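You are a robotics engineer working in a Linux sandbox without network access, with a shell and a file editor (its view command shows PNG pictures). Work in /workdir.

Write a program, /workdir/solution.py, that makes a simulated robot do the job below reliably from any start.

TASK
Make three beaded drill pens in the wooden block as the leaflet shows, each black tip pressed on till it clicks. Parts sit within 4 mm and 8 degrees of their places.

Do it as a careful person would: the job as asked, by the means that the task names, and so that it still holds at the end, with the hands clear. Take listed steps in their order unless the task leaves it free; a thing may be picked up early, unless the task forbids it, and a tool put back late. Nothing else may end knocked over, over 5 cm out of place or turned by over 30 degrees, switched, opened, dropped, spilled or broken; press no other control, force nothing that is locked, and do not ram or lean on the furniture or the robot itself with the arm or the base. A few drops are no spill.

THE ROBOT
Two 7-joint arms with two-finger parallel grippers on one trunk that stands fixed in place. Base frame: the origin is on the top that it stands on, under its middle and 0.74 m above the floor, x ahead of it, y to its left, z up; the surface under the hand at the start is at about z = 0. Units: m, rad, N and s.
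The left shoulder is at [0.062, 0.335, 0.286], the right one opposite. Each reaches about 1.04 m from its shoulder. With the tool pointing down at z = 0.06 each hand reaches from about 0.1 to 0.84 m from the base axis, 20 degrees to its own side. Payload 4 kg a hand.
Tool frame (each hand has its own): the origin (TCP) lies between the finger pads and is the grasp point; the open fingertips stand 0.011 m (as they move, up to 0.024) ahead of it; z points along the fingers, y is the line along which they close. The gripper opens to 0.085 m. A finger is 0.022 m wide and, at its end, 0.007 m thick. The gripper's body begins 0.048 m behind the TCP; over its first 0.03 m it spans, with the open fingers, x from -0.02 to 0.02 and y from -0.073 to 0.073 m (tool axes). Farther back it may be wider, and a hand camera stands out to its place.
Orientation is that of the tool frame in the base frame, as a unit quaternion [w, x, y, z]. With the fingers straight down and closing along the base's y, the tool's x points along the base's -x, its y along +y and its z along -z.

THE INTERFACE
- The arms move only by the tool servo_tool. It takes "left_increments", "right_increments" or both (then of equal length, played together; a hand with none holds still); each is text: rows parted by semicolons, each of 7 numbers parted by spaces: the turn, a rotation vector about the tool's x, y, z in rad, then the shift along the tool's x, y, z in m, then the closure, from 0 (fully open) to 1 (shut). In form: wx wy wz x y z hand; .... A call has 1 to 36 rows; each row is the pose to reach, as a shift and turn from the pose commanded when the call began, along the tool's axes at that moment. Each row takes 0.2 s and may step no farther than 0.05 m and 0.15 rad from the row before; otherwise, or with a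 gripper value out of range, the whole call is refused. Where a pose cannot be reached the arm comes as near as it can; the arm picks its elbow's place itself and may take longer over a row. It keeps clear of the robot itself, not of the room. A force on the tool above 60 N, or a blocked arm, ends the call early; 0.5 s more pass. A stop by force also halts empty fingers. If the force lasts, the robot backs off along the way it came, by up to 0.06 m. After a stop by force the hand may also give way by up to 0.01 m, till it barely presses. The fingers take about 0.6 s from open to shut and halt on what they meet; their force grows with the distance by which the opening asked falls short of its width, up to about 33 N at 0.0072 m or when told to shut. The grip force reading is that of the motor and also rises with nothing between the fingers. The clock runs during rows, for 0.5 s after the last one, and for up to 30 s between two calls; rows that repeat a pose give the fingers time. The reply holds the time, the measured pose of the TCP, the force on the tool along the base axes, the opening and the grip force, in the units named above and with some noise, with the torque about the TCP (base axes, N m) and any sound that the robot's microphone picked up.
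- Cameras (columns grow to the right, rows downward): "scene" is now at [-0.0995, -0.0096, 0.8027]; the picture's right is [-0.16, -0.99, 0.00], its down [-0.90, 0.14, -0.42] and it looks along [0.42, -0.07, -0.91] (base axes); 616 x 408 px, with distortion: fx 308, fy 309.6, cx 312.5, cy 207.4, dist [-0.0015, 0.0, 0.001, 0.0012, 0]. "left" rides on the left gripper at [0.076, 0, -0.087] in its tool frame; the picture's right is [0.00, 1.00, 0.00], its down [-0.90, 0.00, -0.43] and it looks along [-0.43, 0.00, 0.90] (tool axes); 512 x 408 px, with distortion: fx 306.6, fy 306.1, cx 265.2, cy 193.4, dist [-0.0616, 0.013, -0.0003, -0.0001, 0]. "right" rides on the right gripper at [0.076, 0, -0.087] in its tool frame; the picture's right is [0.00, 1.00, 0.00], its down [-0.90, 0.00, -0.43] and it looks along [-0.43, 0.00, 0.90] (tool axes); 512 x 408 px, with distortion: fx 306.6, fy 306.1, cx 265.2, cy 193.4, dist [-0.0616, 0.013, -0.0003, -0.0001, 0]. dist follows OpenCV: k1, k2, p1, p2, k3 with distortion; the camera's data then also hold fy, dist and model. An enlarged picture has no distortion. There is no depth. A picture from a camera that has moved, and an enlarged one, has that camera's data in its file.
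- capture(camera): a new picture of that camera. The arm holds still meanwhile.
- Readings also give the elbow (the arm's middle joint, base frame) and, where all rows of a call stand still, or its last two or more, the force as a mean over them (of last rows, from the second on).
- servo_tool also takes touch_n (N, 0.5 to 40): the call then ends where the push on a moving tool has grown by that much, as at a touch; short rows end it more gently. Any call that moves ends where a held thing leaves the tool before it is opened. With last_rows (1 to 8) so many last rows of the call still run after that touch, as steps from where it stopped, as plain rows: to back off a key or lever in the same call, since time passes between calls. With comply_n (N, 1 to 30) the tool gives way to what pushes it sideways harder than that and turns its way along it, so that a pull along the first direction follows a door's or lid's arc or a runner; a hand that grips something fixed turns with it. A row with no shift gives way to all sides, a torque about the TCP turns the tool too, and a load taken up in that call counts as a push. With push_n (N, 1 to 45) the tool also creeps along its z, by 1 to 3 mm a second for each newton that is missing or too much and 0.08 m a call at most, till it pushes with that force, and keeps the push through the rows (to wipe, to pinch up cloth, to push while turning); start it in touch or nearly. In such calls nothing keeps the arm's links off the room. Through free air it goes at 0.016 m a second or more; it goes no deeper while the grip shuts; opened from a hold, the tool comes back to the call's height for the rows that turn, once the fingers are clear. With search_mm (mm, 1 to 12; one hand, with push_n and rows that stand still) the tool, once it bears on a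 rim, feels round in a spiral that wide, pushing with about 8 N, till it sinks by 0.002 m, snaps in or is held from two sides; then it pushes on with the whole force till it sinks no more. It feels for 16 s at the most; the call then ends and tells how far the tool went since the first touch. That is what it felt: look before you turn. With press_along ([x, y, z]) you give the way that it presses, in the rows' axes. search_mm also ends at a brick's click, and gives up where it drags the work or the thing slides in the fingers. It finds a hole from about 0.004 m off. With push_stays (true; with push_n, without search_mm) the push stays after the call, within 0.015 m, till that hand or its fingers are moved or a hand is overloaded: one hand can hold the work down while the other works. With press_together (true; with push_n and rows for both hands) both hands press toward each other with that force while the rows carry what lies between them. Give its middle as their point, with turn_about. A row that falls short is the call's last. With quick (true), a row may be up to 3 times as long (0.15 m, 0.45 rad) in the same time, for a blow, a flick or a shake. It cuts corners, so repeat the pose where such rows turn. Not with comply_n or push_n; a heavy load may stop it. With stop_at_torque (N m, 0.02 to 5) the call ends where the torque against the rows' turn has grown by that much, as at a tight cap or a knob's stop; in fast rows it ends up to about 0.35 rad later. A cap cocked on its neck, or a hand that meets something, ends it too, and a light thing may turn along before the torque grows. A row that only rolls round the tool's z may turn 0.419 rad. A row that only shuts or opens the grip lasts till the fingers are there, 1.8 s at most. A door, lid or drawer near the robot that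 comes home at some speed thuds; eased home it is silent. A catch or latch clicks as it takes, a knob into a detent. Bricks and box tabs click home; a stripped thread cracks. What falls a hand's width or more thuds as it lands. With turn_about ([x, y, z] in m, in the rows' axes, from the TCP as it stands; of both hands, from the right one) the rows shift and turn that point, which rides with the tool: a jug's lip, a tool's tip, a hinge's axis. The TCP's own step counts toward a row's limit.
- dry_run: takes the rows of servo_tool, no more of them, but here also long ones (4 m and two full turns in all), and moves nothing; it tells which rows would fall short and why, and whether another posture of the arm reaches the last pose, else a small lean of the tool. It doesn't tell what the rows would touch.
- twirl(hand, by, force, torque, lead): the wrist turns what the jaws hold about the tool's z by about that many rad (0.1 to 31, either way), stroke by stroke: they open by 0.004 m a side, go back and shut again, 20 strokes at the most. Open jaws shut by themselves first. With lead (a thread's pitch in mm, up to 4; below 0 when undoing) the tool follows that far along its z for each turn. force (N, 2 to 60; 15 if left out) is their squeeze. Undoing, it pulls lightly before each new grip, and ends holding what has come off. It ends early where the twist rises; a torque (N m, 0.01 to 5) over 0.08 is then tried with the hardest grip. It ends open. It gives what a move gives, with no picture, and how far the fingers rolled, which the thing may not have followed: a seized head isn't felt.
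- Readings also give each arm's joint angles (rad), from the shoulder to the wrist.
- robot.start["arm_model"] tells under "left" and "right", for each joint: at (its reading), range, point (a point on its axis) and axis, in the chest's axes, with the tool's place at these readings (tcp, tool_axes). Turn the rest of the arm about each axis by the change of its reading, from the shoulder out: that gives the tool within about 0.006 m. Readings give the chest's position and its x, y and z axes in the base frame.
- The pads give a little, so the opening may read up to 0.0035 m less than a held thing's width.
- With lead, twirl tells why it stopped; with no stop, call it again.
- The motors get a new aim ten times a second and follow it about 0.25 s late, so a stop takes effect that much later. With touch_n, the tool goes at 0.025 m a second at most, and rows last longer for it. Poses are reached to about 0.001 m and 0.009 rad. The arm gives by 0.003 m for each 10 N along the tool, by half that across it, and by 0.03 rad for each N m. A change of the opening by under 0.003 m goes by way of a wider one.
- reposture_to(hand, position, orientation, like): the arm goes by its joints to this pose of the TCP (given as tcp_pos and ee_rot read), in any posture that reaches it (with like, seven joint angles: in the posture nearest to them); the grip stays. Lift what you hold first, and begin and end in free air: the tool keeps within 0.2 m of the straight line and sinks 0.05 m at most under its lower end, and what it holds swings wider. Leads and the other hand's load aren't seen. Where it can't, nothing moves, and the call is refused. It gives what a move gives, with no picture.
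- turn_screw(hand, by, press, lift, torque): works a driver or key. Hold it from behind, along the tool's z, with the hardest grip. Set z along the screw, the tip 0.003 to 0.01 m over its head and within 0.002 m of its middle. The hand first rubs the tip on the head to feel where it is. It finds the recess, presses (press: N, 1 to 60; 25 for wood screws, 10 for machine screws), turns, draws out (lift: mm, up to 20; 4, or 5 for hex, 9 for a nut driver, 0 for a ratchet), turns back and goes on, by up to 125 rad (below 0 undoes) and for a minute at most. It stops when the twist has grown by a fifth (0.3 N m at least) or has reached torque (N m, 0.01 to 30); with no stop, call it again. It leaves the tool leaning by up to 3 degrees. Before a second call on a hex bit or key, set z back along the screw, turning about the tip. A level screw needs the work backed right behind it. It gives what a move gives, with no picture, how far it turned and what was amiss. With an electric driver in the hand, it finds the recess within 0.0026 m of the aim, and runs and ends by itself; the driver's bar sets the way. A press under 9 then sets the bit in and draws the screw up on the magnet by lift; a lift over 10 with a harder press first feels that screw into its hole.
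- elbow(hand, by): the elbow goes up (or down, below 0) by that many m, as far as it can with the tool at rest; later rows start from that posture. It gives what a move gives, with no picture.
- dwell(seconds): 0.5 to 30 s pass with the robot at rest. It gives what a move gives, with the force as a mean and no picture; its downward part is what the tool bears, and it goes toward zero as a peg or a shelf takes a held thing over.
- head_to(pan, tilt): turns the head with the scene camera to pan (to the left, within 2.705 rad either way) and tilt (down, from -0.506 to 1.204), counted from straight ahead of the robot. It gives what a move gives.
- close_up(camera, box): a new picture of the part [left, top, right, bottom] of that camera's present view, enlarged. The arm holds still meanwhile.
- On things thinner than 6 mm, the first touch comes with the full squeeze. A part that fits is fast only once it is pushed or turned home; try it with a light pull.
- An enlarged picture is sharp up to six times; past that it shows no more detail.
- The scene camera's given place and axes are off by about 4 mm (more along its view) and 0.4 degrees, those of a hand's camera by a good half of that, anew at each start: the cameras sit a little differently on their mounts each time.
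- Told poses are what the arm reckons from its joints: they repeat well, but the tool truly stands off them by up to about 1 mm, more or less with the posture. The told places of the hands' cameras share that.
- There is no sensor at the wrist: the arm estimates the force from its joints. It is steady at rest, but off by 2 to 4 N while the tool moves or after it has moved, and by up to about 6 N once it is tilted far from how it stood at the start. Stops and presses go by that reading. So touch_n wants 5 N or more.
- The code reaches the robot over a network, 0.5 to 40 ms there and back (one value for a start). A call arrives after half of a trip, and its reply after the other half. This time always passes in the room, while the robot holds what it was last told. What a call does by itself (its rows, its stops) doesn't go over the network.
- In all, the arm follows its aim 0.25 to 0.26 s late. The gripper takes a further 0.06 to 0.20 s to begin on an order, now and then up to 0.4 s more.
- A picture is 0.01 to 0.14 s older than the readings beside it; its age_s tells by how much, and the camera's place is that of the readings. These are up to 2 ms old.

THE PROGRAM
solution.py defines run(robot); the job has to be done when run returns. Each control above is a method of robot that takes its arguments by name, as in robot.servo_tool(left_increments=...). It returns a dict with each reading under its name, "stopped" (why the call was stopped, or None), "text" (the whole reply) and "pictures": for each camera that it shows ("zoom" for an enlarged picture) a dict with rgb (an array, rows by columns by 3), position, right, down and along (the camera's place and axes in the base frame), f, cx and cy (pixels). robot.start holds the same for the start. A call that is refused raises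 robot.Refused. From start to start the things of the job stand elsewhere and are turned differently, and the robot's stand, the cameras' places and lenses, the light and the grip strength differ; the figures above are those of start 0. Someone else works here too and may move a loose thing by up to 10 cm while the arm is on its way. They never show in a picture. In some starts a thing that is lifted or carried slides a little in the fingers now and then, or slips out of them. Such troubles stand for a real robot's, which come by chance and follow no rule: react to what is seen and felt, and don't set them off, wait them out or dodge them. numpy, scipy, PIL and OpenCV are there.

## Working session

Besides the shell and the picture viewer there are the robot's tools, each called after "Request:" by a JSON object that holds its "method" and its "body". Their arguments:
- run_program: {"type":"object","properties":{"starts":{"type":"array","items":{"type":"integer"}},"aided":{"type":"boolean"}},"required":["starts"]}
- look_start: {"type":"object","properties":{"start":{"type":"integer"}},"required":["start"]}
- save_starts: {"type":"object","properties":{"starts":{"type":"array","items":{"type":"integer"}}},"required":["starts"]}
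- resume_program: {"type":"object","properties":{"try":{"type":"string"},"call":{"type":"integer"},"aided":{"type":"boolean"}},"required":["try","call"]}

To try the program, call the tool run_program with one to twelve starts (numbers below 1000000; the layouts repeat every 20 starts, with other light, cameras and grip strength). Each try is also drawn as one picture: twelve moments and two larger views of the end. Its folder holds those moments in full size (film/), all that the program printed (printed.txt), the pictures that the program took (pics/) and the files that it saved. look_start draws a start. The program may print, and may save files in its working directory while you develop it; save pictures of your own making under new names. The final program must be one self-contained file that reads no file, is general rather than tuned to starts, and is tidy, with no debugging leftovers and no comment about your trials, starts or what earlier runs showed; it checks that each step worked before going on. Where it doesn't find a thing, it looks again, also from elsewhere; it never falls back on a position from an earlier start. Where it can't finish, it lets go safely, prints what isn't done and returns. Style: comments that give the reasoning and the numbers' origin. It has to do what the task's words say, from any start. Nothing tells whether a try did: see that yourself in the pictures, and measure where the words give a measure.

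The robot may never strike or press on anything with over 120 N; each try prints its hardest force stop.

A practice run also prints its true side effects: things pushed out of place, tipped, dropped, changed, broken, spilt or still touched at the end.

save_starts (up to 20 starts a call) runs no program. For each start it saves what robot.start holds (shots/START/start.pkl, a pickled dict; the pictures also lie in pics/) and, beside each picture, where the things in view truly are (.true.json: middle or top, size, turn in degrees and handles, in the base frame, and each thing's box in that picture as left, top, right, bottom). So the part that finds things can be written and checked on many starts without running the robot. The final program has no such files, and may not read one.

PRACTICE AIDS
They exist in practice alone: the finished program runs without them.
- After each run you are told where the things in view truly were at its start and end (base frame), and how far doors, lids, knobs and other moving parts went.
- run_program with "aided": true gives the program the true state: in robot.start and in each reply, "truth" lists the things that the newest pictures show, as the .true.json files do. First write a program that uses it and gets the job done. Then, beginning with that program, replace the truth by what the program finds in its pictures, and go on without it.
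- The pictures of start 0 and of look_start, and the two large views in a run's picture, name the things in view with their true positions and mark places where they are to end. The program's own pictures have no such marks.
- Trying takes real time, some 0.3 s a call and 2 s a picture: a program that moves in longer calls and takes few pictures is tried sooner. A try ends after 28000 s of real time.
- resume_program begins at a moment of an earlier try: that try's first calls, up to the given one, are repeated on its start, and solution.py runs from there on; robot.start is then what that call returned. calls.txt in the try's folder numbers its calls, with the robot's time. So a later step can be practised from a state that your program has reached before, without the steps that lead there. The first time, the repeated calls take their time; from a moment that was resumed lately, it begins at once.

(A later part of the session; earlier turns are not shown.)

```bash
cd /workdir && cat dev/p6_plan.py
```

```text
# ------------------------------------------------------------------------------------------------
# Choosing a hand, a hold and a way to put the part down. Costs are in rough units of risk.
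# ------------------------------------------------------------------------------------------------

FINGER_GAP = 0.0045     # between each open pad and the part; camera and arm together err by about 1 mm
RELEASE_GAP = 0.0035    # the same when it is let go
TIGHT = 8.5             # a plan of this cost holds by a pad's corner and has hardly a millimetre of room
SLIDE = 0.032           # how far a part is drawn out of a corner
STANDOFF = 0.045        # from this far back the camera sees the part well ahead of the fingertips


@dataclass
class Goal:
    """Poses to choose from for a held part: its seat on a pen, or spots to set it down for a better hold."""
    shape: Shape
    spots: np.ndarray
    pen: int = None
    fall: float = 0         # it is let go so much higher than usual

    def __post_init__(self):
        # Each spot stands for all the turns, and for both ends, that are as good.
        step = self.shape.period if self.shape.period and self.pen is not None else np.radians(15)
        turns = pose(rotation=turn(Z, np.arange(0, 2 * np.pi - 1e-6, step)))
        if self.shape.reversible:
            turns = np.concatenate([turns, turns @ pose(rotation=turn(X, np.pi))])
        self.spots = (np.reshape(self.spots, (-1, 1, 4, 4)) @ turns).reshape(-1, 4, 4)

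    @property
    def rise(self):
        """How far above the spot the part is brought first: high enough to see what it goes onto."""
        if self.pen is None:
            return 0.03
        top = BLOCK_TOP if self.shape is BARREL else ROD_TOP
        return top + 0.010 + self.shape.radius - self.shape.foot - self.spots[0, 2, 3]

    @property
    def mouth(self):
        """Where the close fit begins: the hole in the block, the top of the barrel's body, or the rod's."""
        height = BLOCK_TOP if self.shape is BARREL else BODY_TOP if self.shape is GRIP else ROD_TOP
        return np.append(self.spots[0, :2, 3], height)

    @property
    def entry(self):
        """How far above its seat the part is then. A barrel's nib and cone go in first."""
        return self.mouth[2] - self.shape.foot - self.spots[0, 2, 3] - 0.0143 * (self.shape is BARREL)

    def tools(self, hold, slack=0):
        """The tool poses that put a part there that is held in this way. At a pen the hand's camera has to
        see the part from the side, and a tip has to be pressed along the fingers."""
        tools, give = self.spots @ np.linalg.inv(hold), 50 * slack
        tilts = tilt_of(tools) - give
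        if self.pen is None:
            return tools[(tilts < np.radians(58)) & (np.abs(tools[:, 2, 1]) < 0.4 + give)]
        sight = tools[:, 2, :3] @ unit(0.02 * Z - CAMERA_AT)
        seen = (sight > -0.945 - give / 3) & (sight < 0.1 + give) | (self.shape is BARREL)
        return tools[seen & (tilts < np.radians(20 if self.shape is TIP else 92))]


@dataclass
class Plan:
    hand: str
    pick: np.ndarray        # the tool's pose when the fingers shut
    width: float            # of what they shut on
    opening: float          # before that
    goal: Goal
    cost: float
    lever: np.ndarray = ()  # poses that pry the part loose before it is lifted


def tilt_of(tools):
    return np.arccos(np.clip(-tools[..., 2, 2], -1, 1))


def standoff(tools, by=STANDOFF):
    return shifted(tools, -by * tools[..., :3, 2])


def within_pad(across, back):
    """How far inside a pad's rounded outline a point lies that is so far behind the fingertips."""
    beyond = np.stack([np.abs(across) - 0.0066, 0.0044 - back], -1)
    return 0.0044 - np.linalg.norm(np.maximum(beyond, 0), axis=-1) - np.minimum(beyond.max(-1), 0)


def holds(part, stretch):
    """Tool poses that take the part by its sides, and their costs. The spin is that of the closing line
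    about the part's axis, the slant that of the fingers against the axis. Holds are of one kind if the
    part then sits alike in the hand; the slant is a kind's first number."""
    shape, (width, low, high) = part.shape, stretch
    spins, slants = np.radians(grid((0, 360, 7.5 if shape.period else 10), (-180, 180, 15 if part.upright else 5)))
    rotations = part.frame[:3, :3] @ tool_rotation(spins, slants)
    rolls = np.arcsin(np.abs(rotations[:, 2, 1]).clip(max=1))
    phases = np.abs(wrap(spins + np.pi / 2 - shape.period / 2, shape.period)) / shape.period if shape.period else 0 * spins
    costs = 2 * rolls + 2 * tilt_of(rotations)
    if shape.kind == "bead":        # it would turn in the fingers till they have two flats
        costs += 3 * phases
    keep = (tilt_of(rotations) < np.radians(56)) & (rolls < np.radians(23))
    rotations, slants, phases, costs = rotations[keep], slants[keep], phases[keep], costs[keep]

    # Where the middle of the part's stretch lies on the pads, and how much of the stretch they then touch.
    across, back = (values[:, None] for values in grid((-0.008, 0.009, 0.002), (-0.004, 0.011, 0.0015)))
    length = high - low
    along = np.linspace(-0.5, 0.5, 15)[:, None, None] * length
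    axis = part.axis @ rotations
    inside = within_pad(across + along * axis[:, 0], back - along * axis[:, 2])
    touched = np.clip(inside / 0.002, 0, 1).mean(0) * length / min(length, 0.012)
    costs = costs + 3 * np.maximum(1 - touched, 0) + 400 * np.maximum(0.006 - inside.max(0), 0) + 60 * np.abs(across)
    place, way = np.nonzero((touched > 0.5) & (inside.max(0) > 0.0025))
    on_pad = np.column_stack([across, 0 * across, fingertips(width) - back])[place]
    middle = part.position + (low + high) / 2 * part.axis
    tools = pose(middle - np.einsum("nij,nj->ni", rotations[way], on_pad), rotations[way])
    return tools, costs[place, way], np.column_stack([slants[way], phases[way].round(2), place])


def pose_costs(hand, stages, solids, slack=0):
    """The cost of each of many ways to work, given as stages of tool poses and the hand's spheres there;
    infinite where one is out of reach or touches something. Also the joints at the first stage."""
    solved = [inverse(hand, tools) for tools, _ in stages]
    spare = np.min([spare for _, spare in solved], axis=0)
    room = np.where(spare > -30 * slack, 0.004, -1.0)
    for (tools, spheres), (joints, _) in zip(stages, solved):
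        alive = room > -slack
        room[alive] = np.minimum(room[alive], room_at(hand, tools[alive], joints[alive], spheres, solids, 0.004).min(0))
    costs = 2.5 * (1 - room / 0.004) ** 2 + 4 * np.maximum(0.2 - spare, 0)
    return np.where(room > -slack, costs, np.inf), solved[0][0]


def pick_costs(hand, part, tools, width, solids, finger_gap):
    shut, opened = hand_spheres(width), hand_spheres(width + 2 * finger_gap)
    line_of_sight = np.linspace([0, 0, STANDOFF + 0.02], CAMERA_AT, 24)[2:-8]
    looking = np.vstack([opened, np.column_stack([line_of_sight, np.zeros((len(line_of_sight), 2))])])
    thicker = [solid for solid in part.shape.solids(part.frame) if solid.half[0] > width / 2 + 0.002]
    return pose_costs(hand, [
        (tools, shut), (tools, opened), (standoff(tools, 0.012), opened), (standoff(tools, 0.026), opened),
        (standoff(tools), looking), (shifted(tools, 0.04 * Z), opened)], solids + thicker)


def placings(hand, goal, hold, width, solids, slack=0):
    """The tool poses for putting down a part that is held in this way, with their costs and joints."""
    tools, shut, opened = goal.tools(hold, slack), hand_spheres(width), hand_spheres(width + 2 * RELEASE_GAP)
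    costs, joints = pose_costs(
        hand, [(standoff(shifted(tools, goal.fall * Z), back), opened) for back in (0, 0.02, STANDOFF)] +
        [(shifted(tools, up * Z), shut) for up in np.linspace(goal.fall, goal.rise, 4)], solids, slack)
    return tools, costs + 1.5 * tilt_of(tools), joints


def within_reach(hand, tools, bounds, solids):
    """The holds that are worth a closer test, the cheapest first. Those of one rotation lie within 12 mm
    of each other, so one of them tells whether the arm and the bulk of the hand have room."""
    order = np.argsort(bounds)[:np.isfinite(bounds).sum()]
    _, first, alike = np.unique(tools[order, :3, :3].reshape(-1, 9) @ np.sqrt(np.arange(2, 11)),
                                return_index=True, return_inverse=True)
    spheres, samples = hand_spheres(0.02), tools[order[first]]
    joints, spare = inverse(hand, samples)
    room = room_at(hand, samples, joints, spheres[spheres[:, 3] > 0.02], solids, 0).min(0)
    return order[((spare > -0.05) & (room > -0.012))[alike]]


def best_plan(arms, part, stretch, goal, hands=HANDS, finger_gap=FINGER_GAP, inertia=0.25):
    """The cheapest hold that also lets the part be brought to its goal, or None. Holds are tried in the
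    order of the least that they can cost, so the search can stop soon after the first that works."""
    (tools, own_costs, kinds), width = holds(part, stretch), stretch[0]
    in_hand, bounds = np.linalg.inv(tools) @ part.frame, own_costs.copy()
    for slant, first in zip(*np.unique(kinds[:, 0], return_index=True)):
        bounds[kinds[:, 0] == slant] += 1.5 * tilt_of(goal.tools(in_hand[first])).min(initial=np.inf)
    if goal.pen is not None and part.shape is not BARREL:       # the rod must stay clear of the palm
        rod = in_hand[:, :3, 3] - np.sign(in_hand[:, 2:3, 2]) * in_hand[:, :3, 2] * (ROD_TOP - goal.spots[0, 2, 3])
        bounds[(rod[:, 2] < -0.044) & (np.abs(rod[:, 0]) < 0.025)] = np.inf
    solids = {hand: arms.obstacles(hand, part, resting=True) for hand in hands}
    queues = {hand: within_reach(hand, tools, bounds, solids[hand]) for hand in hands}
    best, onward, failures = Plan(None, None, width, width + 2 * finger_gap, goal, 100), {}, Counter()
    while True:
        options = []
        for hand, queue in queues.items():
            hopeless = [slant for (whose, slant), count in failures.items() if whose == hand and count > 12]
            batch, queues[hand] = np.split(
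                queue[(bounds[queue] < best.cost - 1) & ~np.isin(kinds[queue, 0], hopeless)], [400])
            costs, joints = pick_costs(hand, part, tools[batch], width, solids[hand], finger_gap)
            costs += inertia * np.abs(joints - inverse(hand, arms.tool(hand))[0]).max(-1) + 0.4 * arms.rests(hand)
            options += zip(costs + bounds[batch], costs + own_costs[batch], [hand] * len(batch), batch, joints)
        if not options:
            return best if best.hand else None
        for bound, cost, hand, i, joints in sorted(options, key=lambda option: option[0]):
            if bound > best.cost - 0.3:
                break
            if failures[hand, kinds[i, 0]] > 12:
                continue
            kind = (hand, *kinds[i])
            if kind not in onward:
                onward[kind] = placings(hand, goal, in_hand[i], width, solids[hand])
                failures[hand, kinds[i, 0]] += not np.isfinite(onward[kind][1]).any()
            places, costs, joints_there = onward[kind]
            costs = cost + costs + 0.25 * np.abs(joints_there - joints).max(-1)
            if costs.min(initial=np.inf) < best.cost - 0.2:
                laden = np.vstack([hand_spheres(width), part.shape.spheres(in_hand[i])])
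                above = shifted(places[costs.argmin()], goal.rise * Z)
                if (arms.has_way(hand, standoff(tools[i]), best.opening)
                        and route(hand, shifted(tools[i], 0.04 * Z), above, laden, solids[hand]) is not None):
                    best = replace(best, hand=hand, pick=tools[i], cost=costs.min())
                else:
                    failures[hand, kinds[i, 0]] += 3


def first_plan(arms, part, goals, **options):
    """The plan for the first of the goals that has one, and by the first stretch that has one."""
    plans = (best_plan(arms, part, stretch, goal, **options) for goal in goals for stretch in part.shape.stretches)
    return next(filter(None, plans), None)


def free_places(bench, part):
    """A few places on the board to set a part down: roomy ones, and of those the ones near the block."""
    x, y = grid((-0.07, 0.135, 0.02), (-0.36, 0.37, 0.02))
    points = apply(bench.frame, np.column_stack([x, y, 0 * x + BOARD_TOP]))
    in_the_way = [solid for solid in bench.solids(part) + TRUNK if solid.frame[2, 3] > BOARD_TOP]
    room = np.min([solid.distance(points + 0.006 * Z) for solid in in_the_way], axis=0)
    merit, places = np.minimum(room, 0.06) - 0.05 * np.hypot(x - 0.06, y), []
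    for i in np.argsort(-merit):
        if room[i] > 0.025 and all(np.linalg.norm(points[i] - place) > 0.1 for place in places):
            places.append(points[i])
    return places[:3]


def standing_spots(bench, part):
    return [pose(place - part.shape.foot * Z) for place in free_places(bench, part)] if part.shape is not BARREL else []


def lying_spots(bench, part):
    if part.shape is BARREL:
        return [way for way in bench.frame @ RACK
                if all(gap(way, known.frame)[0] > 0.045 for known in bench.loose if known is not part)]
    return [pose(place + part.shape.width / 2 * Z, turn(Z, bearing) @ frame_along(X, Z))
            for place in free_places(bench, part)[:2]
            for bearing in np.arange(0, np.pi if part.shape.reversible else 6.2, np.pi / 4)]


def onward_goals(bench, part, pen):
    """Where a part may go next if it can be tipped up on the way: onto its pen, or else to stand. A short
    part that is tipped up has a corner of the pads below it, so it has to slip down the last few mm."""
    shape, spots = part.shape, standing_spots(bench, part)
    tipped = not part.upright and shape.length < 0.03
    goals = [Goal(shape, bench.seat(pen, shape), pen, 0.004 * (tipped and shape is not TIP))]
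    return goals + [Goal(shape, spots, fall=0.0065 * tipped)] if spots and not part.upright else goals


def prying_plan(arms, part):
    """A part that stands askew on one of the board's pins is jammed: a straight pull would lift the board.
    Tipped 40 degrees over the far edge of its foot it comes free; the pads face that way, so that it
    can't swing between them. Then it is set down elsewhere. None if the part isn't jammed."""
    shape, foot = part.shape, part.position * [1, 1, 0]
    off = min(foot - apply(arms.bench.frame, PINS), key=np.linalg.norm)
    if not part.upright or not 0.003 < np.linalg.norm(off) < shape.radius:
        return None
    opening, goal = shape.width + 2 * FINGER_GAP, Goal(shape, standing_spots(arms.bench, part))
    shares, plans = np.linspace(0, 1, 21), []
    for skew, side in zip(*grid((-0.8, 0.9, 0.4), (-np.pi / 2, 2, np.pi))):
        bearing = np.arctan2(off[1], off[0]) + skew
        axes = turn(Z, bearing)
        edge = foot + BOARD_TOP * Z + shape.radius * axes[:, 0]
        # The edge rises by 3 mm meanwhile, which keeps the outer finger off the board.
        lever = pose(edge + np.outer(shares, 0.003 * Z), turn(axes[:, 1], 0.7 * shares)) @ pose(
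            foot - edge + (BOARD_TOP + 0.0045 + fingertips(shape.width)) * Z, tool_rotation(bearing + side))
        for hand in HANDS:
            solids = [solid for solid in arms.obstacles(hand, part, resting=True) if solid.top > 0.016]
            cost = (pose_costs(hand, [(lever, hand_spheres(opening))], solids)[0].max() + 5 * abs(skew)
                    + 0.4 * gap(arms.tool(hand), lever[0])[1] + 0.4 * arms.rests(hand))
            plans.append(Plan(hand, lever[0], shape.width, opening, goal, cost, lever[1:]))
    return next((plan for plan in sorted(plans, key=lambda plan: plan.cost)
                 if plan.cost < np.inf and arms.has_way(plan.hand, standoff(plan.pick), opening)), None)


def plan_for(arms, part, pen, **options):
    """The plan that gets the part onto the pen, by way of another resting place if that is safer; or None."""
    bench = arms.bench
    direct = prying_plan(arms, part) or first_plan(arms, part, onward_goals(bench, part, pen), **options)
    if direct and (direct.cost < TIGHT or len(direct.lever)):
        return direct
    frame, rated = part.frame, []
    for part.frame in (standing_spots if part.upright else lying_spots)(bench, part):
        plan = first_plan(arms, part, onward_goals(bench, part, pen))
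        rated += [(plan.cost, part.frame)] if plan and plan.cost < (direct.cost - 2 if direct else np.inf) else []
    part.frame = frame
    spots = [spot for cost, spot in rated if cost < min(cost for cost, _ in rated) + 1]
    detour = first_plan(arms, part, [Goal(part.shape, spots)], **options) if spots else None
    return min(filter(None, (direct, detour)), key=lambda plan: plan.cost, default=None)


def slide_for(arms, part):
    """A way to get a part out of a corner where no finger fits beside it: the open fingers come down
    astride it, as low as its surroundings let them, and move along their closing line. One pushes, and
    the other keeps it from rolling off. Gives hand, tool pose, opening and shift; or None."""
    bench, points = arms.bench, apply(part.frame, part.shape.corners)
    floor, top = points[:, 2].min(), points[:, 2].max()
    beside = [solid for solid in bench.solids(part) + TRUNK if solid.top > floor + 0.004]
    options = []
    for bearing in np.arange(0, 6.2, np.pi / 12):
        axes = turn(Z, bearing)
        track = part.position * [1, 1, 0] + (floor + 0.005) * Z + np.outer(np.linspace(0, SLIDE, 7), axes[:, 1])
        room = np.min([solid.distance(track) for solid in beside], axis=0)
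        low, high = (points @ axes).min(0), (points @ axes).max(0)
        opening = high[1] - low[1] + 2 * FINGER_GAP
        on_pin, frees = room[0] < 0.004, room.min() >= room[0] and room[-1] > min(room[0] + 0.0075, 0.05)
        falls = floor > BOARD_TOP / 2 and not bench.over(BOARD, track[-1], -0.012)
        if on_pin or falls or not frees or opening > FULL_OPENING:
            continue
        sides, tilts, heights = grid((0, 4, np.pi), (-0.75, 0.8, 0.25), (floor + 0.002, top - 0.0025, 0.001))
        rotations = tool_rotation(bearing + sides, tilts)
        # The lowest corner of the pads goes to that height, over the part's middle.
        corners = np.column_stack([0.0066 * np.sign(-rotations[:, 2, 0]).round(), 0 * tilts,
                                   0 * tilts + fingertips(opening) - 0.0044])
        middle = axes @ (low + high) / 2 * [1, 1, 0] + np.outer(heights + 0.0044, Z)
        tools = pose(middle - np.einsum("nij,nj->ni", rotations, corners), rotations)
        stages = [(standoff(shifted(tools, share * SLIDE * axes[:, 1]), back), hand_spheres(opening))
                  for share in (0, 0.5, 1) for back in (0, STANDOFF)]
        for hand in HANDS:
            costs = (pose_costs(hand, stages, arms.obstacles(hand, part, resting=True))[0] + 2 * np.abs(tilts)
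                     + 600 * (heights - floor) - 400 * min(room[-1], 0.06))
            options.append((costs.min(), hand, tools[costs.argmin()], opening, SLIDE * axes[:, 1]))
    return next(((hand, tool, opening, shift)
                 for cost, hand, tool, opening, shift in sorted(options, key=lambda option: option[0])
                 if cost < np.inf and arms.has_way(hand, standoff(tool), opening)), None)


def viewpoints(arms, point, distance, hands=HANDS, across=np.zeros(3)):
    """Hands and tool poses, the handiest first, that have the camera look at the point from this far;
    if a direction is given, then across it rather than along it."""
    rotations = tool_rotation(*grid((0, 6.2, np.pi / 12), (-0.45, 0.7, 0.225)))
    rotations = rotations[rotations[:, 2] @ CAMERA_LOOKS < -0.6]
    tools = pose(point - rotations @ (CAMERA_AT + distance * CAMERA_LOOKS), rotations)
    options = []
    for hand in hands:
        solids = arms.obstacles(hand, resting=True)
        costs, joints = pose_costs(hand, [(tools, hand_spheres(0.03) + [0, 0, 0, 0, 0.008])], solids)
        costs += 2 * tilt_of(tools) + 0.4 * np.abs(joints - inverse(hand, arms.tool(hand))[0]).max(-1)
        costs += 5 * np.abs(rotations @ CAMERA_LOOKS @ across)
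        free = np.flatnonzero(np.isfinite(costs))
        if len(free):
            beside = [solid for solid in solids if solid.distance(point) > 0.005]
            free = free[~hidden(apply(tools[free], [CAMERA_AT])[:, 0], point, beside)]
        options += [(costs[i] + 0.5 * arms.rests(hand), hand, tools[i]) for i in free]
    return [option[1:] for option in sorted(options, key=lambda option: option[0])]
```

```bash
cd /workdir && sed -n 1,330p dev/p8_job.py
```

```text
# ------------------------------------------------------------------------------------------------
# Looking
# ------------------------------------------------------------------------------------------------

# A true fit scores 0.45 to 0.8, and from close by over 0.55; one that has the thing wrongly turned or
# shifted scores less, and one to the bare bench under 0.2.
EXACT, SURE, PRESENT = 0.55, 0.42, 0.3
# The stretch of table, in the bench's frame, over which parts are looked for.
SEARCH_X, SEARCH_Y = (-0.30, 0.24), (-0.53, 0.46)


class Eyes:
    """The three cameras, with the corrections of their places and of their colours."""

    def __init__(self, arms):
        self.arms = arms
        self.lenses = {camera: View(picture) for camera, picture in arms.reply["pictures"].items()}
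        self.mounts = {hand: np.linalg.inv(arms.tool(hand)) @ self.lenses[hand].told for hand in HANDS}
        self.corrections = {camera: np.eye(4) for camera in self.lenses}
        self.gains = {camera: np.ones(3) for camera in self.lenses}

    def lens(self, camera):
        """The camera as it stands now, to aim with; its picture is an old one."""
        lens = self.lenses[camera]
        told = self.arms.tool(camera) @ self.mounts[camera] if camera in HANDS else lens.told
        lens.frame = told @ self.corrections[camera]
        return lens

    def wide(self, camera):
        picture = self.arms.call("capture", camera=camera)["pictures"][camera]
        self.lenses[camera] = View(picture)
        return View(picture, self.corrections[camera], self.gains[camera])

    def enlarged(self, camera, middle, share):
        size = self.lenses[camera].size
        half = np.clip(share, 1 / 6, 1) * size / 2
        middle = np.clip(middle, half, size - half)
        corners = np.rint([middle - half, middle + half]).astype(int).ravel().tolist()
        return View(self.arms.call("close_up", camera=camera, box=corners)["pictures"]["zoom"],
                    self.corrections[camera], self.gains[camera], camera in HANDS)

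    def close(self, camera, points, border):
        """An enlarged picture of these points with a border (m) round them."""
        lens = self.lens(camera)
        pixels, margin = lens.project(points), border * lens.scale(np.mean(points, axis=0))
        low, high = np.maximum(pixels.min(0) - margin, 0), np.minimum(pixels.max(0) + margin, lens.size)
        return self.enlarged(camera, (low + high) / 2, np.max((high - low) / lens.size))

    def tiles(self, points):
        """The head's view of all between these points, in overlapping pieces of two pixels to the mm."""
        lens, share = self.lens("scene"), 1 / 4.5
        pixels, size = lens.project(points), share * lens.size
        low, high = np.maximum(pixels.min(0), 0), np.minimum(pixels.max(0), lens.size)
        columns, rows = (np.linspace(a + step / 2, b - step / 2, int((b - a - step) / (step - 12)) + 2)
                         for a, b, step in zip(low, high, size))
        return [self.enlarged("scene", np.array([column, row]), share) for row in rows for column in columns]

    def hands(self):
        """The hands that are at work, as things that hide others."""
        return [(finger_model(self.arms.opening(hand)), self.arms.tool(hand))
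                for hand in HANDS if not self.arms.rests(hand)]


class Scout:
    """Finds out where things are, and keeps the bench's record of them true."""

    def __init__(self, arms):
        self.arms, self.eyes = arms, Eyes(arms)

    @property
    def bench(self):
        return self.arms.bench

    def get_bearings(self):
        """Find block and leaflet with the head, and then the block again with a hand, which knows its own
        camera's place to a fraction of a millimetre. The difference is the error of the head's camera."""
        view = self.eyes.lens("scene")
        for pan in (0, 0.4, -0.4, None):
            block = find_block(view, BENCH_MODEL)
            leaflet = find_leaflet(view, block.frame)
            if block.score > SURE and leaflet.score > PRESENT:
                break
            if pan is None:
                raise Hopeless("the block and the leaflet aren't to be seen")
            self.arms.call("head_to", pan=pan, tilt=1.1)
            view = self.eyes.wide("scene")
        self.arms.bench = Bench(block.frame, block.frame, leaflet.frame)
        for camera in self.eyes.lenses:
            self.balance(camera)
        self.arms.rest_poses = {hand: shifted(REST[hand], block.frame[1, 3] * Y) for hand in HANDS}
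        self.arms.rest_both()
        for hand in HANDS:
            self.calibrate(hand)
        self.bench.frame = self.bench.block = self.measure_bench()
        self.bench.leaflet = self.bench.frame @ np.linalg.inv(block.frame) @ leaflet.frame
        self.survey(calibrate=True)

    def balance(self, camera):
        """The board tells a camera's colour cast."""
        view, (x, y) = self.eyes.lens(camera), grid((-0.09, 0.155, 0.015), (-0.39, 0.395, 0.015))
        spots = apply(self.bench.frame, np.column_stack([x, y, 0 * x + BOARD_TOP + 0.003]))
        spots = spots[in_plain_view([view], spots, self.blockers(camera))]
        if len(spots) > 10:
            tones = view.tones_at(spots[None])[0]
            self.eyes.gains[camera] = BOARD_LOOK / np.exp(np.median(tones - tones[:, :1], axis=0))

    def calibrate(self, hand):
        """If something behind the pads blurs their outline, turn the hand and look again."""
        pads = [(0.005, side * 0.0455, fingertips(FULL_OPENING) - 0.012) for side in (1, -1)]
        for bearing in (0.5, -0.5, 1.0, 0):
            tool = self.arms.tool(hand)
            correction, score = camera_correction(
                [self.eyes.close(hand, apply(tool, [pad]), 0.024) for pad in pads], tool)
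            if score > SURE:
                self.eyes.corrections[hand] = correction
                return
            self.arms.travel(hand, pose(tool[:3, 3], tool_rotation(bearing)))
        raise Trouble(f"the {hand} camera doesn't see its own fingers")

    def look_at(self, point, distance, **wishes):
        """Aim a hand's camera at the point; tell which hand it is, or None if none can."""
        for hand, tool in viewpoints(self.arms, point, distance, **wishes)[:24:2]:
            if self.arms.has_way(hand, tool, 0.03):
                self.arms.bring(hand, tool, 0.03)
                return hand
        return None

    def watcher(self):
        """The hand whose camera is to see the held part go to its place, or None. A barrel reaches out of its
        own hand's view or behind the fingers, so the other hand comes and looks at it from the side."""
        arms, holder = self.arms, self.arms.holder
        if arms.load.shape is not BARREL:
            return holder
        frame = arms.load_frame()
        swing = np.cross(arms.tool(holder)[:3, 1], frame[:3, 2])
        return self.look_at(apply(frame, [-0.05 * Z])[0], 0.21, hands=[other(holder)], across=swing)

    def measure_bench(self):
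        sight = np.zeros(3)
        for _ in range(3):
            hand = self.look_at(self.bench.point(-0.012, 0, BLOCK_TOP), 0.22, across=sight)
            if hand is None:
                break
            view = self.eyes.wide(hand)
            fits = [Fit(BENCH_MODEL, shifted(self.bench.frame, [x, y, 0]), [0.005, 0.005, 0.0003, 0, 0, 0.015])
                    for x in (-0.01, 0, 0.01) for y in (-0.01, 0, 0.01)]
            fit = best_fit(fits, [view], (0.008, 0.004, 0.002, 0.001, 0.0005), self.eyes.hands(), 500)
            if fit.score > SURE:
                return fit.frame
            sight = view.frame[:3, 2]
        raise Trouble("the hands' cameras don't find the block")

    def blockers(self, camera):
        """What may stand between this camera and a loose part."""
        fixed = replace(self.bench, loose=[]).solids() + TRUNK
        for hand in HANDS:
            fixed += ([box(self.arms.tool(hand), [-0.018, -0.075, -0.05], [0.018, 0.075, 0.024])] if hand == camera
                      else arm_solids(hand, self.arms.joints(hand)))
        return fixed

    def survey(self, calibrate=False):
        """Look the table over with the head. The first time, block and board show where its camera truly
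        sits; later on, it shows whether they have been shifted."""
        bench = self.bench
        self.arms.rest_both()
        wide = self.eyes.wide("scene")
        views = self.eyes.tiles(apply(bench.frame, [(x, y, 0) for x in SEARCH_X for y in SEARCH_Y]))

        def refit(model, frames, spread):
            showing = [view for view in views if view.inside(view.project(apply(frames[0], model.points))).sum() > 40]
            return best_fit([Fit(model, frame, spread) for frame in frames], showing or [wide],
                            (0.008, 0.004, 0.002, 0.001),
                            [(part.shape.model, part.frame) for part in sum(bench.pens, [])], 500)

        if calibrate:
            fit = refit(BENCH_MODEL, [bench.frame], [0.006, 0.006, 0.005, 0.007, 0.007, 0.007])
            true = bench.frame @ np.linalg.inv(fit.frame) @ wide.frame if fit.score > SURE else wide.frame
            self.eyes.corrections["scene"] = np.linalg.inv(wide.told) @ true
            for view in views:
                view.frame = true
        else:
            sliding = [0.006, 0.006, 0, 0, 0, 0.02]
            block = refit(BLOCK_MODEL, [bench.block], sliding)
            if block.score < SURE:
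                block = refit(BLOCK_MODEL, [find_block(wide, BLOCK_MODEL).frame], sliding)
            if block.score < SURE:
                raise Hopeless("the block no longer stands on the board")
            # The block has slid on the board, or the board has taken it along.
            board = refit(BOARD_MODEL, [bench.frame, block.frame @ np.linalg.inv(bench.block) @ bench.frame], sliding)
            bench.move_block(block.frame)
            bench.frame = board.frame if board.score > SURE else bench.frame
        notice(views, bench, self.blockers("scene"))
        return views

    def find(self, colour):
        """The loose parts of this colour. If none is known, the head looks; then a hand goes over the
        table, first where the head can't see. Whatever shows faintly is given a close look: in a bright
        picture, little more is left of a white bead than its bore."""
        def known():
            return [part for part in self.bench.loose if part.colour == colour]

        def follow_doubts():
            for part in [part for part in self.bench.doubts if part.colour == colour][:2]:
                hand = not known() and self.look_at(part.position, 0.17)
                if hand:
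                    self.bench.loose.append(part)
                    self.inspect(hand, part)

        if not known():
            views = self.survey()
            x, y = grid((*SEARCH_X, 0.03), (*SEARCH_Y, 0.03))
            spots = apply(self.bench.frame, np.column_stack([x, y, 0 * x + 0.016]))
            spots = spots[np.min([solid.distance(spots) for solid in self.blockers("scene")], axis=0) > 0.006]
            urgency = 1.0 + 9 * ~in_plain_view(views, spots, self.blockers("scene"))
            follow_doubts()
            while not known() and urgency.any():
                apart = np.linalg.norm(spots[:, None] - spots, axis=-1)
                chosen = np.argmax((apart < 0.09) @ urgency * (urgency > 0))
                hand = self.look_at(spots[chosen], 0.24)
                if hand:
                    view = self.eyes.wide(hand)
                    notice([view], self.bench, self.blockers(hand))
                    urgency[in_plain_view([view], spots, self.blockers(hand)) & (apart[chosen] < 0.18)] = 0
                    follow_doubts()
                urgency[apart[chosen] < 0.035] = 0
        if not known():
            raise Hopeless(f"no {colour} part is to be found")
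        return known()

    def inspect(self, hand, part):
        """Measure a loose part closely. If it isn't there, see what else is near, and tell False."""
        bench = self.bench
        view = self.eyes.close(hand, apply(part.frame, part.shape.corners), 0.014)
        cover = bench.cover(part.position, [part]) + self.eyes.hands()
        rivals = []
        if part.shape is BARREL:
            rivals += [judged(view, bench, part.colour, [Fit(BARREL.model, way, [0.003, 0.002, 0.0005, 0, 0, 0.01])],
                              FINE, cover, 400) for way in bench.frame @ RACK if gap(way, part.frame)[0] < 0.04]
        if all(rival.score < SURE for rival in rivals):
            rivals.append(identify(view, bench, part.colour, part.position, FINE, 0.62, cover, 250))
        best = max(rivals, key=lambda rival: rival.score)
        if best.score > PRESENT:
            alike = [Part(colour, best.frame) for colour in LOOKS
                     if SHAPE_OF[colour] is part.shape and bench.missing(colour)]
            truest, wanted = min(alike, key=lambda rival: colour_misfit(view, rival)), part.colour
            part.colour, part.frame, part.score = truest.colour, best.frame, MEASURED
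            return part.colour == wanted
        bench.dismiss(part)
        notice([self.eyes.wide(hand)], bench, self.blockers(hand))
        return False

    def measure_hold(self, camera):
        """Note how the part truly sits in the fingers; tell whether it showed. The pads centre it and keep
        it square to their faces, but it can slide and swing between them."""
        arms, shape = self.arms, self.arms.load.shape
        tool, guess = arms.tool(arms.holder), arms.load_frame()
        axes = frame_along(guess[:3, 2], np.cross(tool[:3, 1], guess[:3, 2]))
        view = self.eyes.close(camera, apply(guess, shape.corners), 0.009 + 0.1 * shape.length)
        cover = self.eyes.hands()
        if shape is BARREL:     # seen by the other arm, whose errors aren't the holder's
            spread, swings = [0.002, 0.001, 0.002, 0.004, 0.02, 0], (-0.5, 0.55, 0.1)
        else:
            spread, swings = [0.0012, 0.0004, 0.0012, 0.02, 0.04, 0.05 * bool(shape.period)], (-0.3, 0.4, 0.3)
        fit = best_fit([Fit(shape.model, guess, spread, axes)], [view], FINE[shape is not BARREL:], cover, 600)
        if fit.score < EXACT:
            pads = apply(tool, [[0, 0, fingertips(0.01) - 0.006]])[0]
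            slid = [pose(pads + axes @ [x, 0, z], turn(axes[:, 1], swing)) @ shifted(guess, -pads)
                    for x, z, swing in zip(*grid((-0.005, 0.006, 0.005), (-0.008, 0.009, 0.004), swings))]
            far = best_fit([Fit(shape.model, frame, np.multiply(spread, [2, 1, 2, 2, 3, 2]), axes) for frame in slid],
                           [view], FINE, cover)
            fit = far if far.score > fit.score + 0.07 else fit
        if shape.period:
            fit = polished(fit, shape, view, cover)
        if fit.score > PRESENT:
            arms.hold = np.linalg.inv(tool) @ fit.frame
        return fit.score > PRESENT

    def measure_pen(self, camera, pen):
        """The move from where the pen, or its hole, is thought to be to where this camera sees it; None if
        it isn't there. Held part and pen are seen from one place, so the camera's errors cancel."""
        bench, arms, parts = self.bench, self.arms, self.bench.pens[pen]
        cover = self.eyes.hands() + [(arms.load.shape.model, arms.load_frame())]
        if parts:       # a barrel has a degree of play in its hole
            frame = parts[0].frame
            model = Model([apply(np.linalg.inv(frame) @ part.frame, piece)
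                           for part in parts for piece in part.shape.pieces])
            view = self.eyes.close(camera, apply(frame, np.outer([COLLAR_AT, -BARREL.foot], Z)), 0.012)
            fit = best_fit([Fit(model, frame, [0.0018, 0.0018, 0.0004, 0.005, 0.005, 0])], [view], FINE,
                           cover + bench.cover(frame[:3, 3], parts), 600)
        else:
            frame, view = bench.block, self.eyes.wide(camera)
            fit = best_fit([Fit(BLOCK_MODEL, frame, [0.002, 0.002, 0.0004, 0, 0, 0.005])], [view], FINE[:4],
                           cover + [(part.shape.model, part.frame) for part in sum(bench.pens, [])], 600)
        return fit.frame @ np.linalg.inv(frame) if fit.score > PRESENT else None

    def look_on_pen(self, camera, part, seat):
        """Note how high on its pen the part sits and how it is turned; tell whether it is there. If it is
        not, the edges of the part below may match, but neither that one's colour nor its height."""
        shape, cover = part.shape, self.bench.cover(seat[:3, 3], [part]) + self.eyes.hands()
        spread = [0.0006, 0.0006, 0.0015, 0.01, 0.01, 0.12 * bool(shape.period)]
        view = self.eyes.close(camera, apply(seat, shape.corners), 0.012)
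        fit = best_fit([Fit(shape.model, seat, spread)], [view], FINE[1:], cover, 600)
        if fit.score < EXACT:
            rise = 0.02 if shape is BARREL else ROD_TOP - shape.foot - seat[2, 3]
            view = self.eyes.close(camera, np.vstack(apply(shifted(seat, np.outer([0, rise], Z)), shape.corners)), 0.008)
            fit = best_fit([Fit(shape.model, pose(seat[:3, 3] + up * Z, turn(Z, yaw) @ seat[:3, :3]), spread)
                            for up, yaw in zip(*grid((0, rise, 0.003), (0, shape.period or 0.1, 0.26)))],
                           [view], FINE, cover)
        fit = polished(fit, shape, view, cover)
        rise, turned = fit.frame[2, 3] - seat[2, 3], fit.frame[:3, :3] @ seat[:3, :3].T
        yaw = wrap(np.arctan2(turned[1, 0], turned[0, 0]), shape.period) if shape.period else 0
        part.frame = pose(seat[:3, 3] + rise * Z, turn(Z, yaw) @ seat[:3, :3])
        return fit.score > max(PRESENT, 0.15 + 0.02 * colour_misfit(view, part) ** 2) and rise > -0.005


# ------------------------------------------------------------------------------------------------
# The job
# ------------------------------------------------------------------------------------------------

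TOUCH = 8           # N; the force reading wanders by up to 4 N while the tool moves
SQUEEZE = 0.008     # asking for this much less than a part's width gives the full grip
LET_FALL = 0.001    # a part is let go this far above its place, so that it is never pushed against it
PRESS_LIMIT = 26    # N
TRIES = 7


class Job:
    def __init__(self, robot):
```

```bash
cd /workdir && sed -n 330,640p dev/p8_job.py
```

```text
    def __init__(self, robot):
        self.arms = Arms(robot)
        self.scout = Scout(self.arms)
        self.hand = None        # the working hand
        self.troubled = False   # whether it may still hold something, or have moved things

    @property
    def bench(self):
        return self.arms.bench

    def reach_for(self, colour, pen):
        """Bring a hand before a part of this colour and measure it from there: the closing line then lies
        across the line of sight, so the part is centred between the pads however far off it truly is."""
        arms, scout = self.arms, self.scout
        for _ in range(6):
            parts = sorted(scout.find(colour), key=lambda part: part.position[1] if part.shape is BARREL
                           else -part.score - part.upright)
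            parts.sort(key=lambda part: part.score < MEASURED)
            part, plan = next(((part, plan) for part in parts for plan in [plan_for(arms, part, pen)] if plan),
                              (parts[0], None))
            for _ in range(3):
                if plan:
                    self.hand = plan.hand
                    arms.bring(plan.hand, standoff(plan.pick), plan.opening)
                else:
                    self.hand = scout.look_at(part.position, 0.17)
                if self.hand is None:
                    self.bench.dismiss(part)
                    raise Trouble(f"the {part.name} is out of reach")
                was_upright = part.upright
                if not scout.inspect(self.hand, part):
                    break
                goals = [plan.goal] if plan and part.upright == was_upright else []
                plan = (prying_plan(arms, part) or first_plan(arms, part, goals, inertia=2)
                        or plan_for(arms, part, pen))
                if plan is None and self.slide(part):
                    break
                plan = plan or plan_for(arms, part, pen, finger_gap=FINGER_GAP / 2)
                if plan is None:
                    self.bench.dismiss(part)
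                    raise Trouble(f"there is no room to take hold of the {part.name}")
                distance, angle = gap(arms.tool(self.hand), standoff(plan.pick))
                if plan.hand == self.hand and distance < 0.015 and angle < 0.45:
                    return part, plan
        raise Trouble(f"the {colour} part is never where it was seen")

    def slide(self, part):
        """Draw a part out of its corner; tell whether there was a way to."""
        arms, way = self.arms, slide_for(self.arms, part)
        if way:
            self.hand, tool, opening, shift = way
            arms.bring(self.hand, standoff(tool), opening)
            part.score = 0.5
            for goal in (tool, shifted(tool, shift)):
                if arms.line(self.hand, goal, 0.003, touch_n=TOUCH):
                    raise Trouble(f"the fingers met something beside the {part.name}")
            part.frame = shifted(part.frame, shift * (1 - FINGER_GAP / SLIDE))
            arms.line(self.hand, standoff(shifted(tool, shift * (1 - FINGER_GAP / SLIDE)), 0.002))
            arms.line(self.hand, standoff(arms.tool(self.hand)), 0.01)
        return bool(way)

    def grasp(self, pick, width, opening):
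        """From the standoff, go in along the fingers and shut them."""
        arms, hand = self.arms, self.hand
        arms.line(hand, standoff(pick, 0.035))
        if abs(arms.opening(hand) - opening) > 0.0015:
            arms.set_opening(hand, opening)
        if arms.line(hand, pick, 0.004, touch_n=TOUCH):
            raise Trouble("the fingers met something on their way to the part")
        arms.settle(hand, pick)
        arms.set_opening(hand, width - SQUEEZE)
        if not arms.grips(hand) or not -0.0036 < arms.opening(hand) - width < 0.0025:
            raise Trouble(f"the fingers shut on {arms.opening(hand) * 1000:.0f} mm, not on the part")

    def pick_up(self, part, plan):
        arms, hand = self.arms, self.hand
        part.score = 0.5        # from here on it may be pushed or dropped
        self.grasp(plan.pick, plan.width, plan.opening)
        arms.load, arms.holder, arms.hold = part, hand, np.linalg.inv(arms.tool(hand)) @ part.frame
        arms.hold[1, 3] = 0
        self.bench.loose.remove(part)
        stopped = (arms.play(hand, plan.lever, touch_n=PRESS_LIMIT)
                   or arms.line(hand, shifted(arms.tool(hand), 0.04 * Z), 0.01))
        if stopped:
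            raise Trouble(f"lifting the {part.name}: {stopped}")

    def carry(self, goal, width):
        """Bring the held part above the handiest of the goal's spots, and tell which that is."""
        arms, hand = self.arms, self.hand
        arms.rest(other(hand))
        solids = arms.obstacles(hand)
        for slack in (SLACK, 3 * SLACK):        # a degree's swing in the fingers moves the camera by 2 mm
            tools, costs, joints = placings(hand, goal, arms.hold, width, solids, slack)
            if np.isfinite(costs).any():
                break
        costs += 0.25 * np.abs(joints - inverse(hand, arms.tool(hand))[0]).max(-1)
        choice = shifted(tools[np.argsort(costs)[:np.isfinite(costs).sum()]], goal.rise * Z)
        if not len(choice):
            raise Trouble(f"the {arms.load.name} can't be brought to its place as it is held")
        above = next((tool for tool in choice[:12]
                      if route(hand, arms.tool(hand), tool, arms.outline(hand), solids) is not None), choice[0])
        arms.travel(hand, above)
        arms.settle(hand, above)
        return shifted(above, -goal.rise * Z) @ arms.hold

    def aim(self, goal, width):
        """Carry the part above a spot and measure the hold there; tell the spot and the camera that watches.
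        If the part has slid, the hand must stand otherwise than planned, so its way is chosen anew."""
        for _ in range(3):
            spot, hold = self.carry(goal, width), self.arms.hold
            camera = self.scout.watcher()
            if (camera and self.arms.grips(self.hand) and not self.scout.measure_hold(camera)
                    and goal.pen is not None):
                raise Trouble(f"the {self.arms.load.name} doesn't show between the fingers")
            distance, angle = gap(hold, self.arms.hold)
            if distance < 0.005 and angle < 0.15:
                break
        return spot, camera or self.hand

    def lower(self, spot, goal):
        """Line the part up above the spot and lower it gently; tell how far above the spot it stopped."""
        arms, hand = self.arms, self.hand
        tool = spot @ np.linalg.inv(arms.hold)
        above = shifted(tool, (goal.rise - 0.008) * Z)
        arms.line(hand, above)
        arms.settle(hand, above)
        arms.line(hand, shifted(tool, (LET_FALL + goal.fall) * Z), 0.0025, touch_n=TOUCH)
        return arms.tool(hand)[2, 3] - tool[2, 3]

    def feel_way(self, short):
        """From the rim, feel round for the way in and go down the rest; tell how much of that is left."""
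        arms, hand = self.arms, self.hand
        tool = arms.tool(hand)
        seated = tool[2, 3] - short
        arms.play(hand, np.array([tool] * 3), push_n=TOUCH, search_mm=3, press_along=(-Z @ tool[:3, :3]).tolist())
        tool = arms.tool(hand)
        arms.line(hand, shifted(tool, (seated + LET_FALL - tool[2, 3]) * Z), 0.0025, touch_n=TOUCH)
        return arms.tool(hand)[2, 3] - seated

    def release(self, width):
        arms, hand = self.arms, self.hand
        arms.load = None
        arms.set_opening(hand, max(arms.opening(hand), width) + 2 * RELEASE_GAP)
        back = standoff(arms.tool(hand))
        arms.line(hand, back, 0.01)
        arms.line(hand, back)

    def set_down(self, goal, width):
        """If the part meets something on its way down, it is taken to another of the spots."""
        arms, part = self.arms, self.arms.load
        for last in (False, False, True):
            spot, _ = self.aim(goal, width)
            others = goal.spots[gap(goal.spots, spot)[0] > 0.045]
            if self.lower(spot, goal) < LET_FALL + goal.fall + 0.003 or last or not len(others):
                break
            arms.line(self.hand, shifted(arms.tool(self.hand), goal.rise * Z), 0.005)
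            goal.spots = others
        self.release(width)
        part.frame = spot
        self.bench.loose.append(part)
        arms.rest(other(self.hand))

    def press(self, clicks):
        """Push straight down till the tip clicks; tell whether it did. That takes about 10 N over the last
        4 mm. The arm gives way sideways as it pushes, so each small step aims at the same line again."""
        arms, hand = self.arms, self.hand
        start = arms.tool(hand)
        for _ in range(16):
            sunk = start[2, 3] - arms.tool(hand)[2, 3]
            if arms.clicks > clicks or sunk > 0.010 or arms.force(hand)[2] > PRESS_LIMIT:
                break
            arms.line(hand, shifted(start, -(sunk + 0.0015) * Z))
        if arms.clicks == clicks:
            arms.line(hand, shifted(arms.tool(hand), 0.0004 * max(arms.force(hand)[2], 0) * Z))     # ease off
        return arms.clicks > clicks

    def thread(self, goal, planned, camera):
        """Lower the held part onto the pen, and tell where its seat is as this camera sees it. If it stops
        on the rim, it is lifted and tried a little nearer or farther: that is what a picture tells worst."""
        arms, hand, scout, clicks = self.arms, self.hand, self.scout, self.arms.clicks
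        for nudge in (0, 0.0012, -0.0012, 0.0024, -0.0024):
            move = scout.measure_pen(camera, goal.pen)
            if move is None and not nudge:
                raise Trouble("the pen isn't where it was")
            if move is None:        # the part has stuck and taken the pen up with it: straight down again
                self.lower(shifted(arms.load_frame(), -goal.rise * Z), goal)
                break
            seat = shifted(planned, apply(move, [goal.mouth])[0] - goal.mouth)
            sight = unit((seat[:3, 3] - scout.eyes.lens(camera).position) * [1, 1, 0])
            short = self.lower(shifted(seat, nudge * sight), goal)
            # A grip's bore is 0.6 mm wider than the barrel, which is no more than the arm's own error.
            if goal.shape is GRIP and short > goal.entry - 0.003 and arms.grips(hand):
                short = self.feel_way(short)
            if goal.shape is TIP and arms.grips(hand):
                arms.set_opening(hand, 0)
                if self.press(clicks):
                    break
                scout.measure_hold(camera)
                short = arms.load_frame()[2, 3] - seat[2, 3]
            # A tip that got as low as its seat without a click has gone down beside the rod.
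            if (0.0015 if goal.shape is TIP else -1) < short < goal.entry - 0.003 or not arms.grips(hand):
                break
            arms.line(hand, shifted(arms.tool(hand), (goal.rise - short) * Z), 0.005)
            scout.measure_hold(camera)
        else:
            raise Trouble(f"the {arms.load.name} doesn't go on")
        return seat

    def correct(self, part, seat, pen, clicks):
        """Take hold again of a part on a pen, turn it and push it to its seat; tell which camera can see it
        then. It is never lifted: a tip that is halfway on would take the pen with it."""
        arms, goal = self.arms, Goal(part.shape, seat, pen)
        plan = first_plan(arms, part, [goal], hands=[self.hand], inertia=2)
        if plan:
            arms.bring(plan.hand, standoff(plan.pick), plan.opening)
            self.grasp(plan.pick, plan.width, plan.opening)
            home = seat @ np.linalg.inv(part.frame) @ plan.pick
            arms.line(plan.hand, shifted(home, max(plan.pick[2, 3] - home[2, 3], 0) * Z), touch_n=2 * TOUCH)
            arms.line(plan.hand, home, 0.0025, touch_n=TOUCH)
            if part.shape is TIP:
                self.press(clicks)
            self.release(plan.width)
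        return plan and plan.hand

    def put_on_pen(self, goal, width):
        """Thread the part and look at it. If it hangs above its seat or is turned, that is put right. One that
        has slipped out above the pen is looked for there too: it may have fallen onto the rod."""
        arms, part, clicks, pen = self.arms, self.arms.load, self.arms.clicks, self.bench.pens[goal.pen]
        planned, camera = self.aim(goal, width)
        seat = self.thread(goal, planned, camera) if arms.grips(self.hand) else planned
        self.release(width)
        for last in (False, False, False, True):
            there = self.scout.look_on_pen(camera, part, seat)
            pen[:] = [below for below in pen if below is not part] + [part] * bool(there)
            if not there:
                raise Trouble(f"the {part.name} isn't on its pen")
            rise, yaw = part.position[2] - seat[2, 3], gap(part.frame, seat)[1]
            if rise < 0.0025 and yaw < 0.09 and (part.shape is not TIP or arms.clicks > clicks):
                break
            camera = not last and self.correct(part, seat, goal.pen, clicks)
            if not camera:
                print(f"Not sure that the {part.name} on pen {goal.pen + 1} sits as it should.")
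                break
        part.frame[:3, 3] = planned[:3, 3]
        arms.rest(other(self.hand))

    def let_go(self):
        """After trouble: set down what the hand still holds, if need be where it was, and draw it back open."""
        arms, hand, part = self.arms, self.hand, self.arms.load
        if part and arms.grips(hand):
            for spots in (standing_spots(self.bench, part) + lying_spots(self.bench, part), [part.frame]):
                try:
                    return self.set_down(Goal(part.shape, spots), arms.opening(hand))
                except Trouble as trouble:
                    print(f"Then {trouble}.")
        if hand and not arms.rests(hand):
            self.release(0.01)

    def add(self, pen, colour):
        """Put a part of this colour on the pen."""
        for _ in range(TRIES):
            try:
                if self.troubled:
                    self.let_go()
                    self.scout.survey()
                    self.troubled = False
                part, plan = self.reach_for(colour, pen)
                self.pick_up(part, plan)
                if plan.goal.pen is not None:
                    return self.put_on_pen(plan.goal, plan.width)
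                self.set_down(plan.goal, plan.width)
                if len(plan.lever):     # that may have nudged the board
                    self.scout.survey()
            except Hopeless:
                raise
            except Trouble as trouble:
                print(f"Pen {pen + 1}, {colour} {SHAPE_OF[colour].kind}: {trouble}.")
                self.troubled = True
                if colour in (part.colour for part in self.bench.pens[pen]):
                    return

    def make_pens(self):
        """Follow the leaflet step by step. A pen that lacks a part gets none of those that go above it."""
        self.scout.get_bearings()
        for done, step in enumerate(STEPS):
            for pen, colour in enumerate(step):
                if len(self.bench.pens[pen]) == done:
                    self.add(pen, colour)

    def withdraw(self):
        if self.troubled:
            self.let_go()
        self.arms.rest_both()


def run(robot):
    job = Job(robot)
    for stage in (job.make_pens, job.withdraw):
        try:
            stage()
        except Trouble as trouble:
            print(f"Stopped: {trouble}.")
    for pen in range(3):
        lacking = [step[pen] for step in STEPS[len(job.bench.pens[pen]) if job.bench else 0:]]
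        if lacking:
            print(f"Not done: pen {pen + 1} from the left lacks its",
                  ", ".join(f"{colour} {SHAPE_OF[colour].kind}" for colour in lacking))
```

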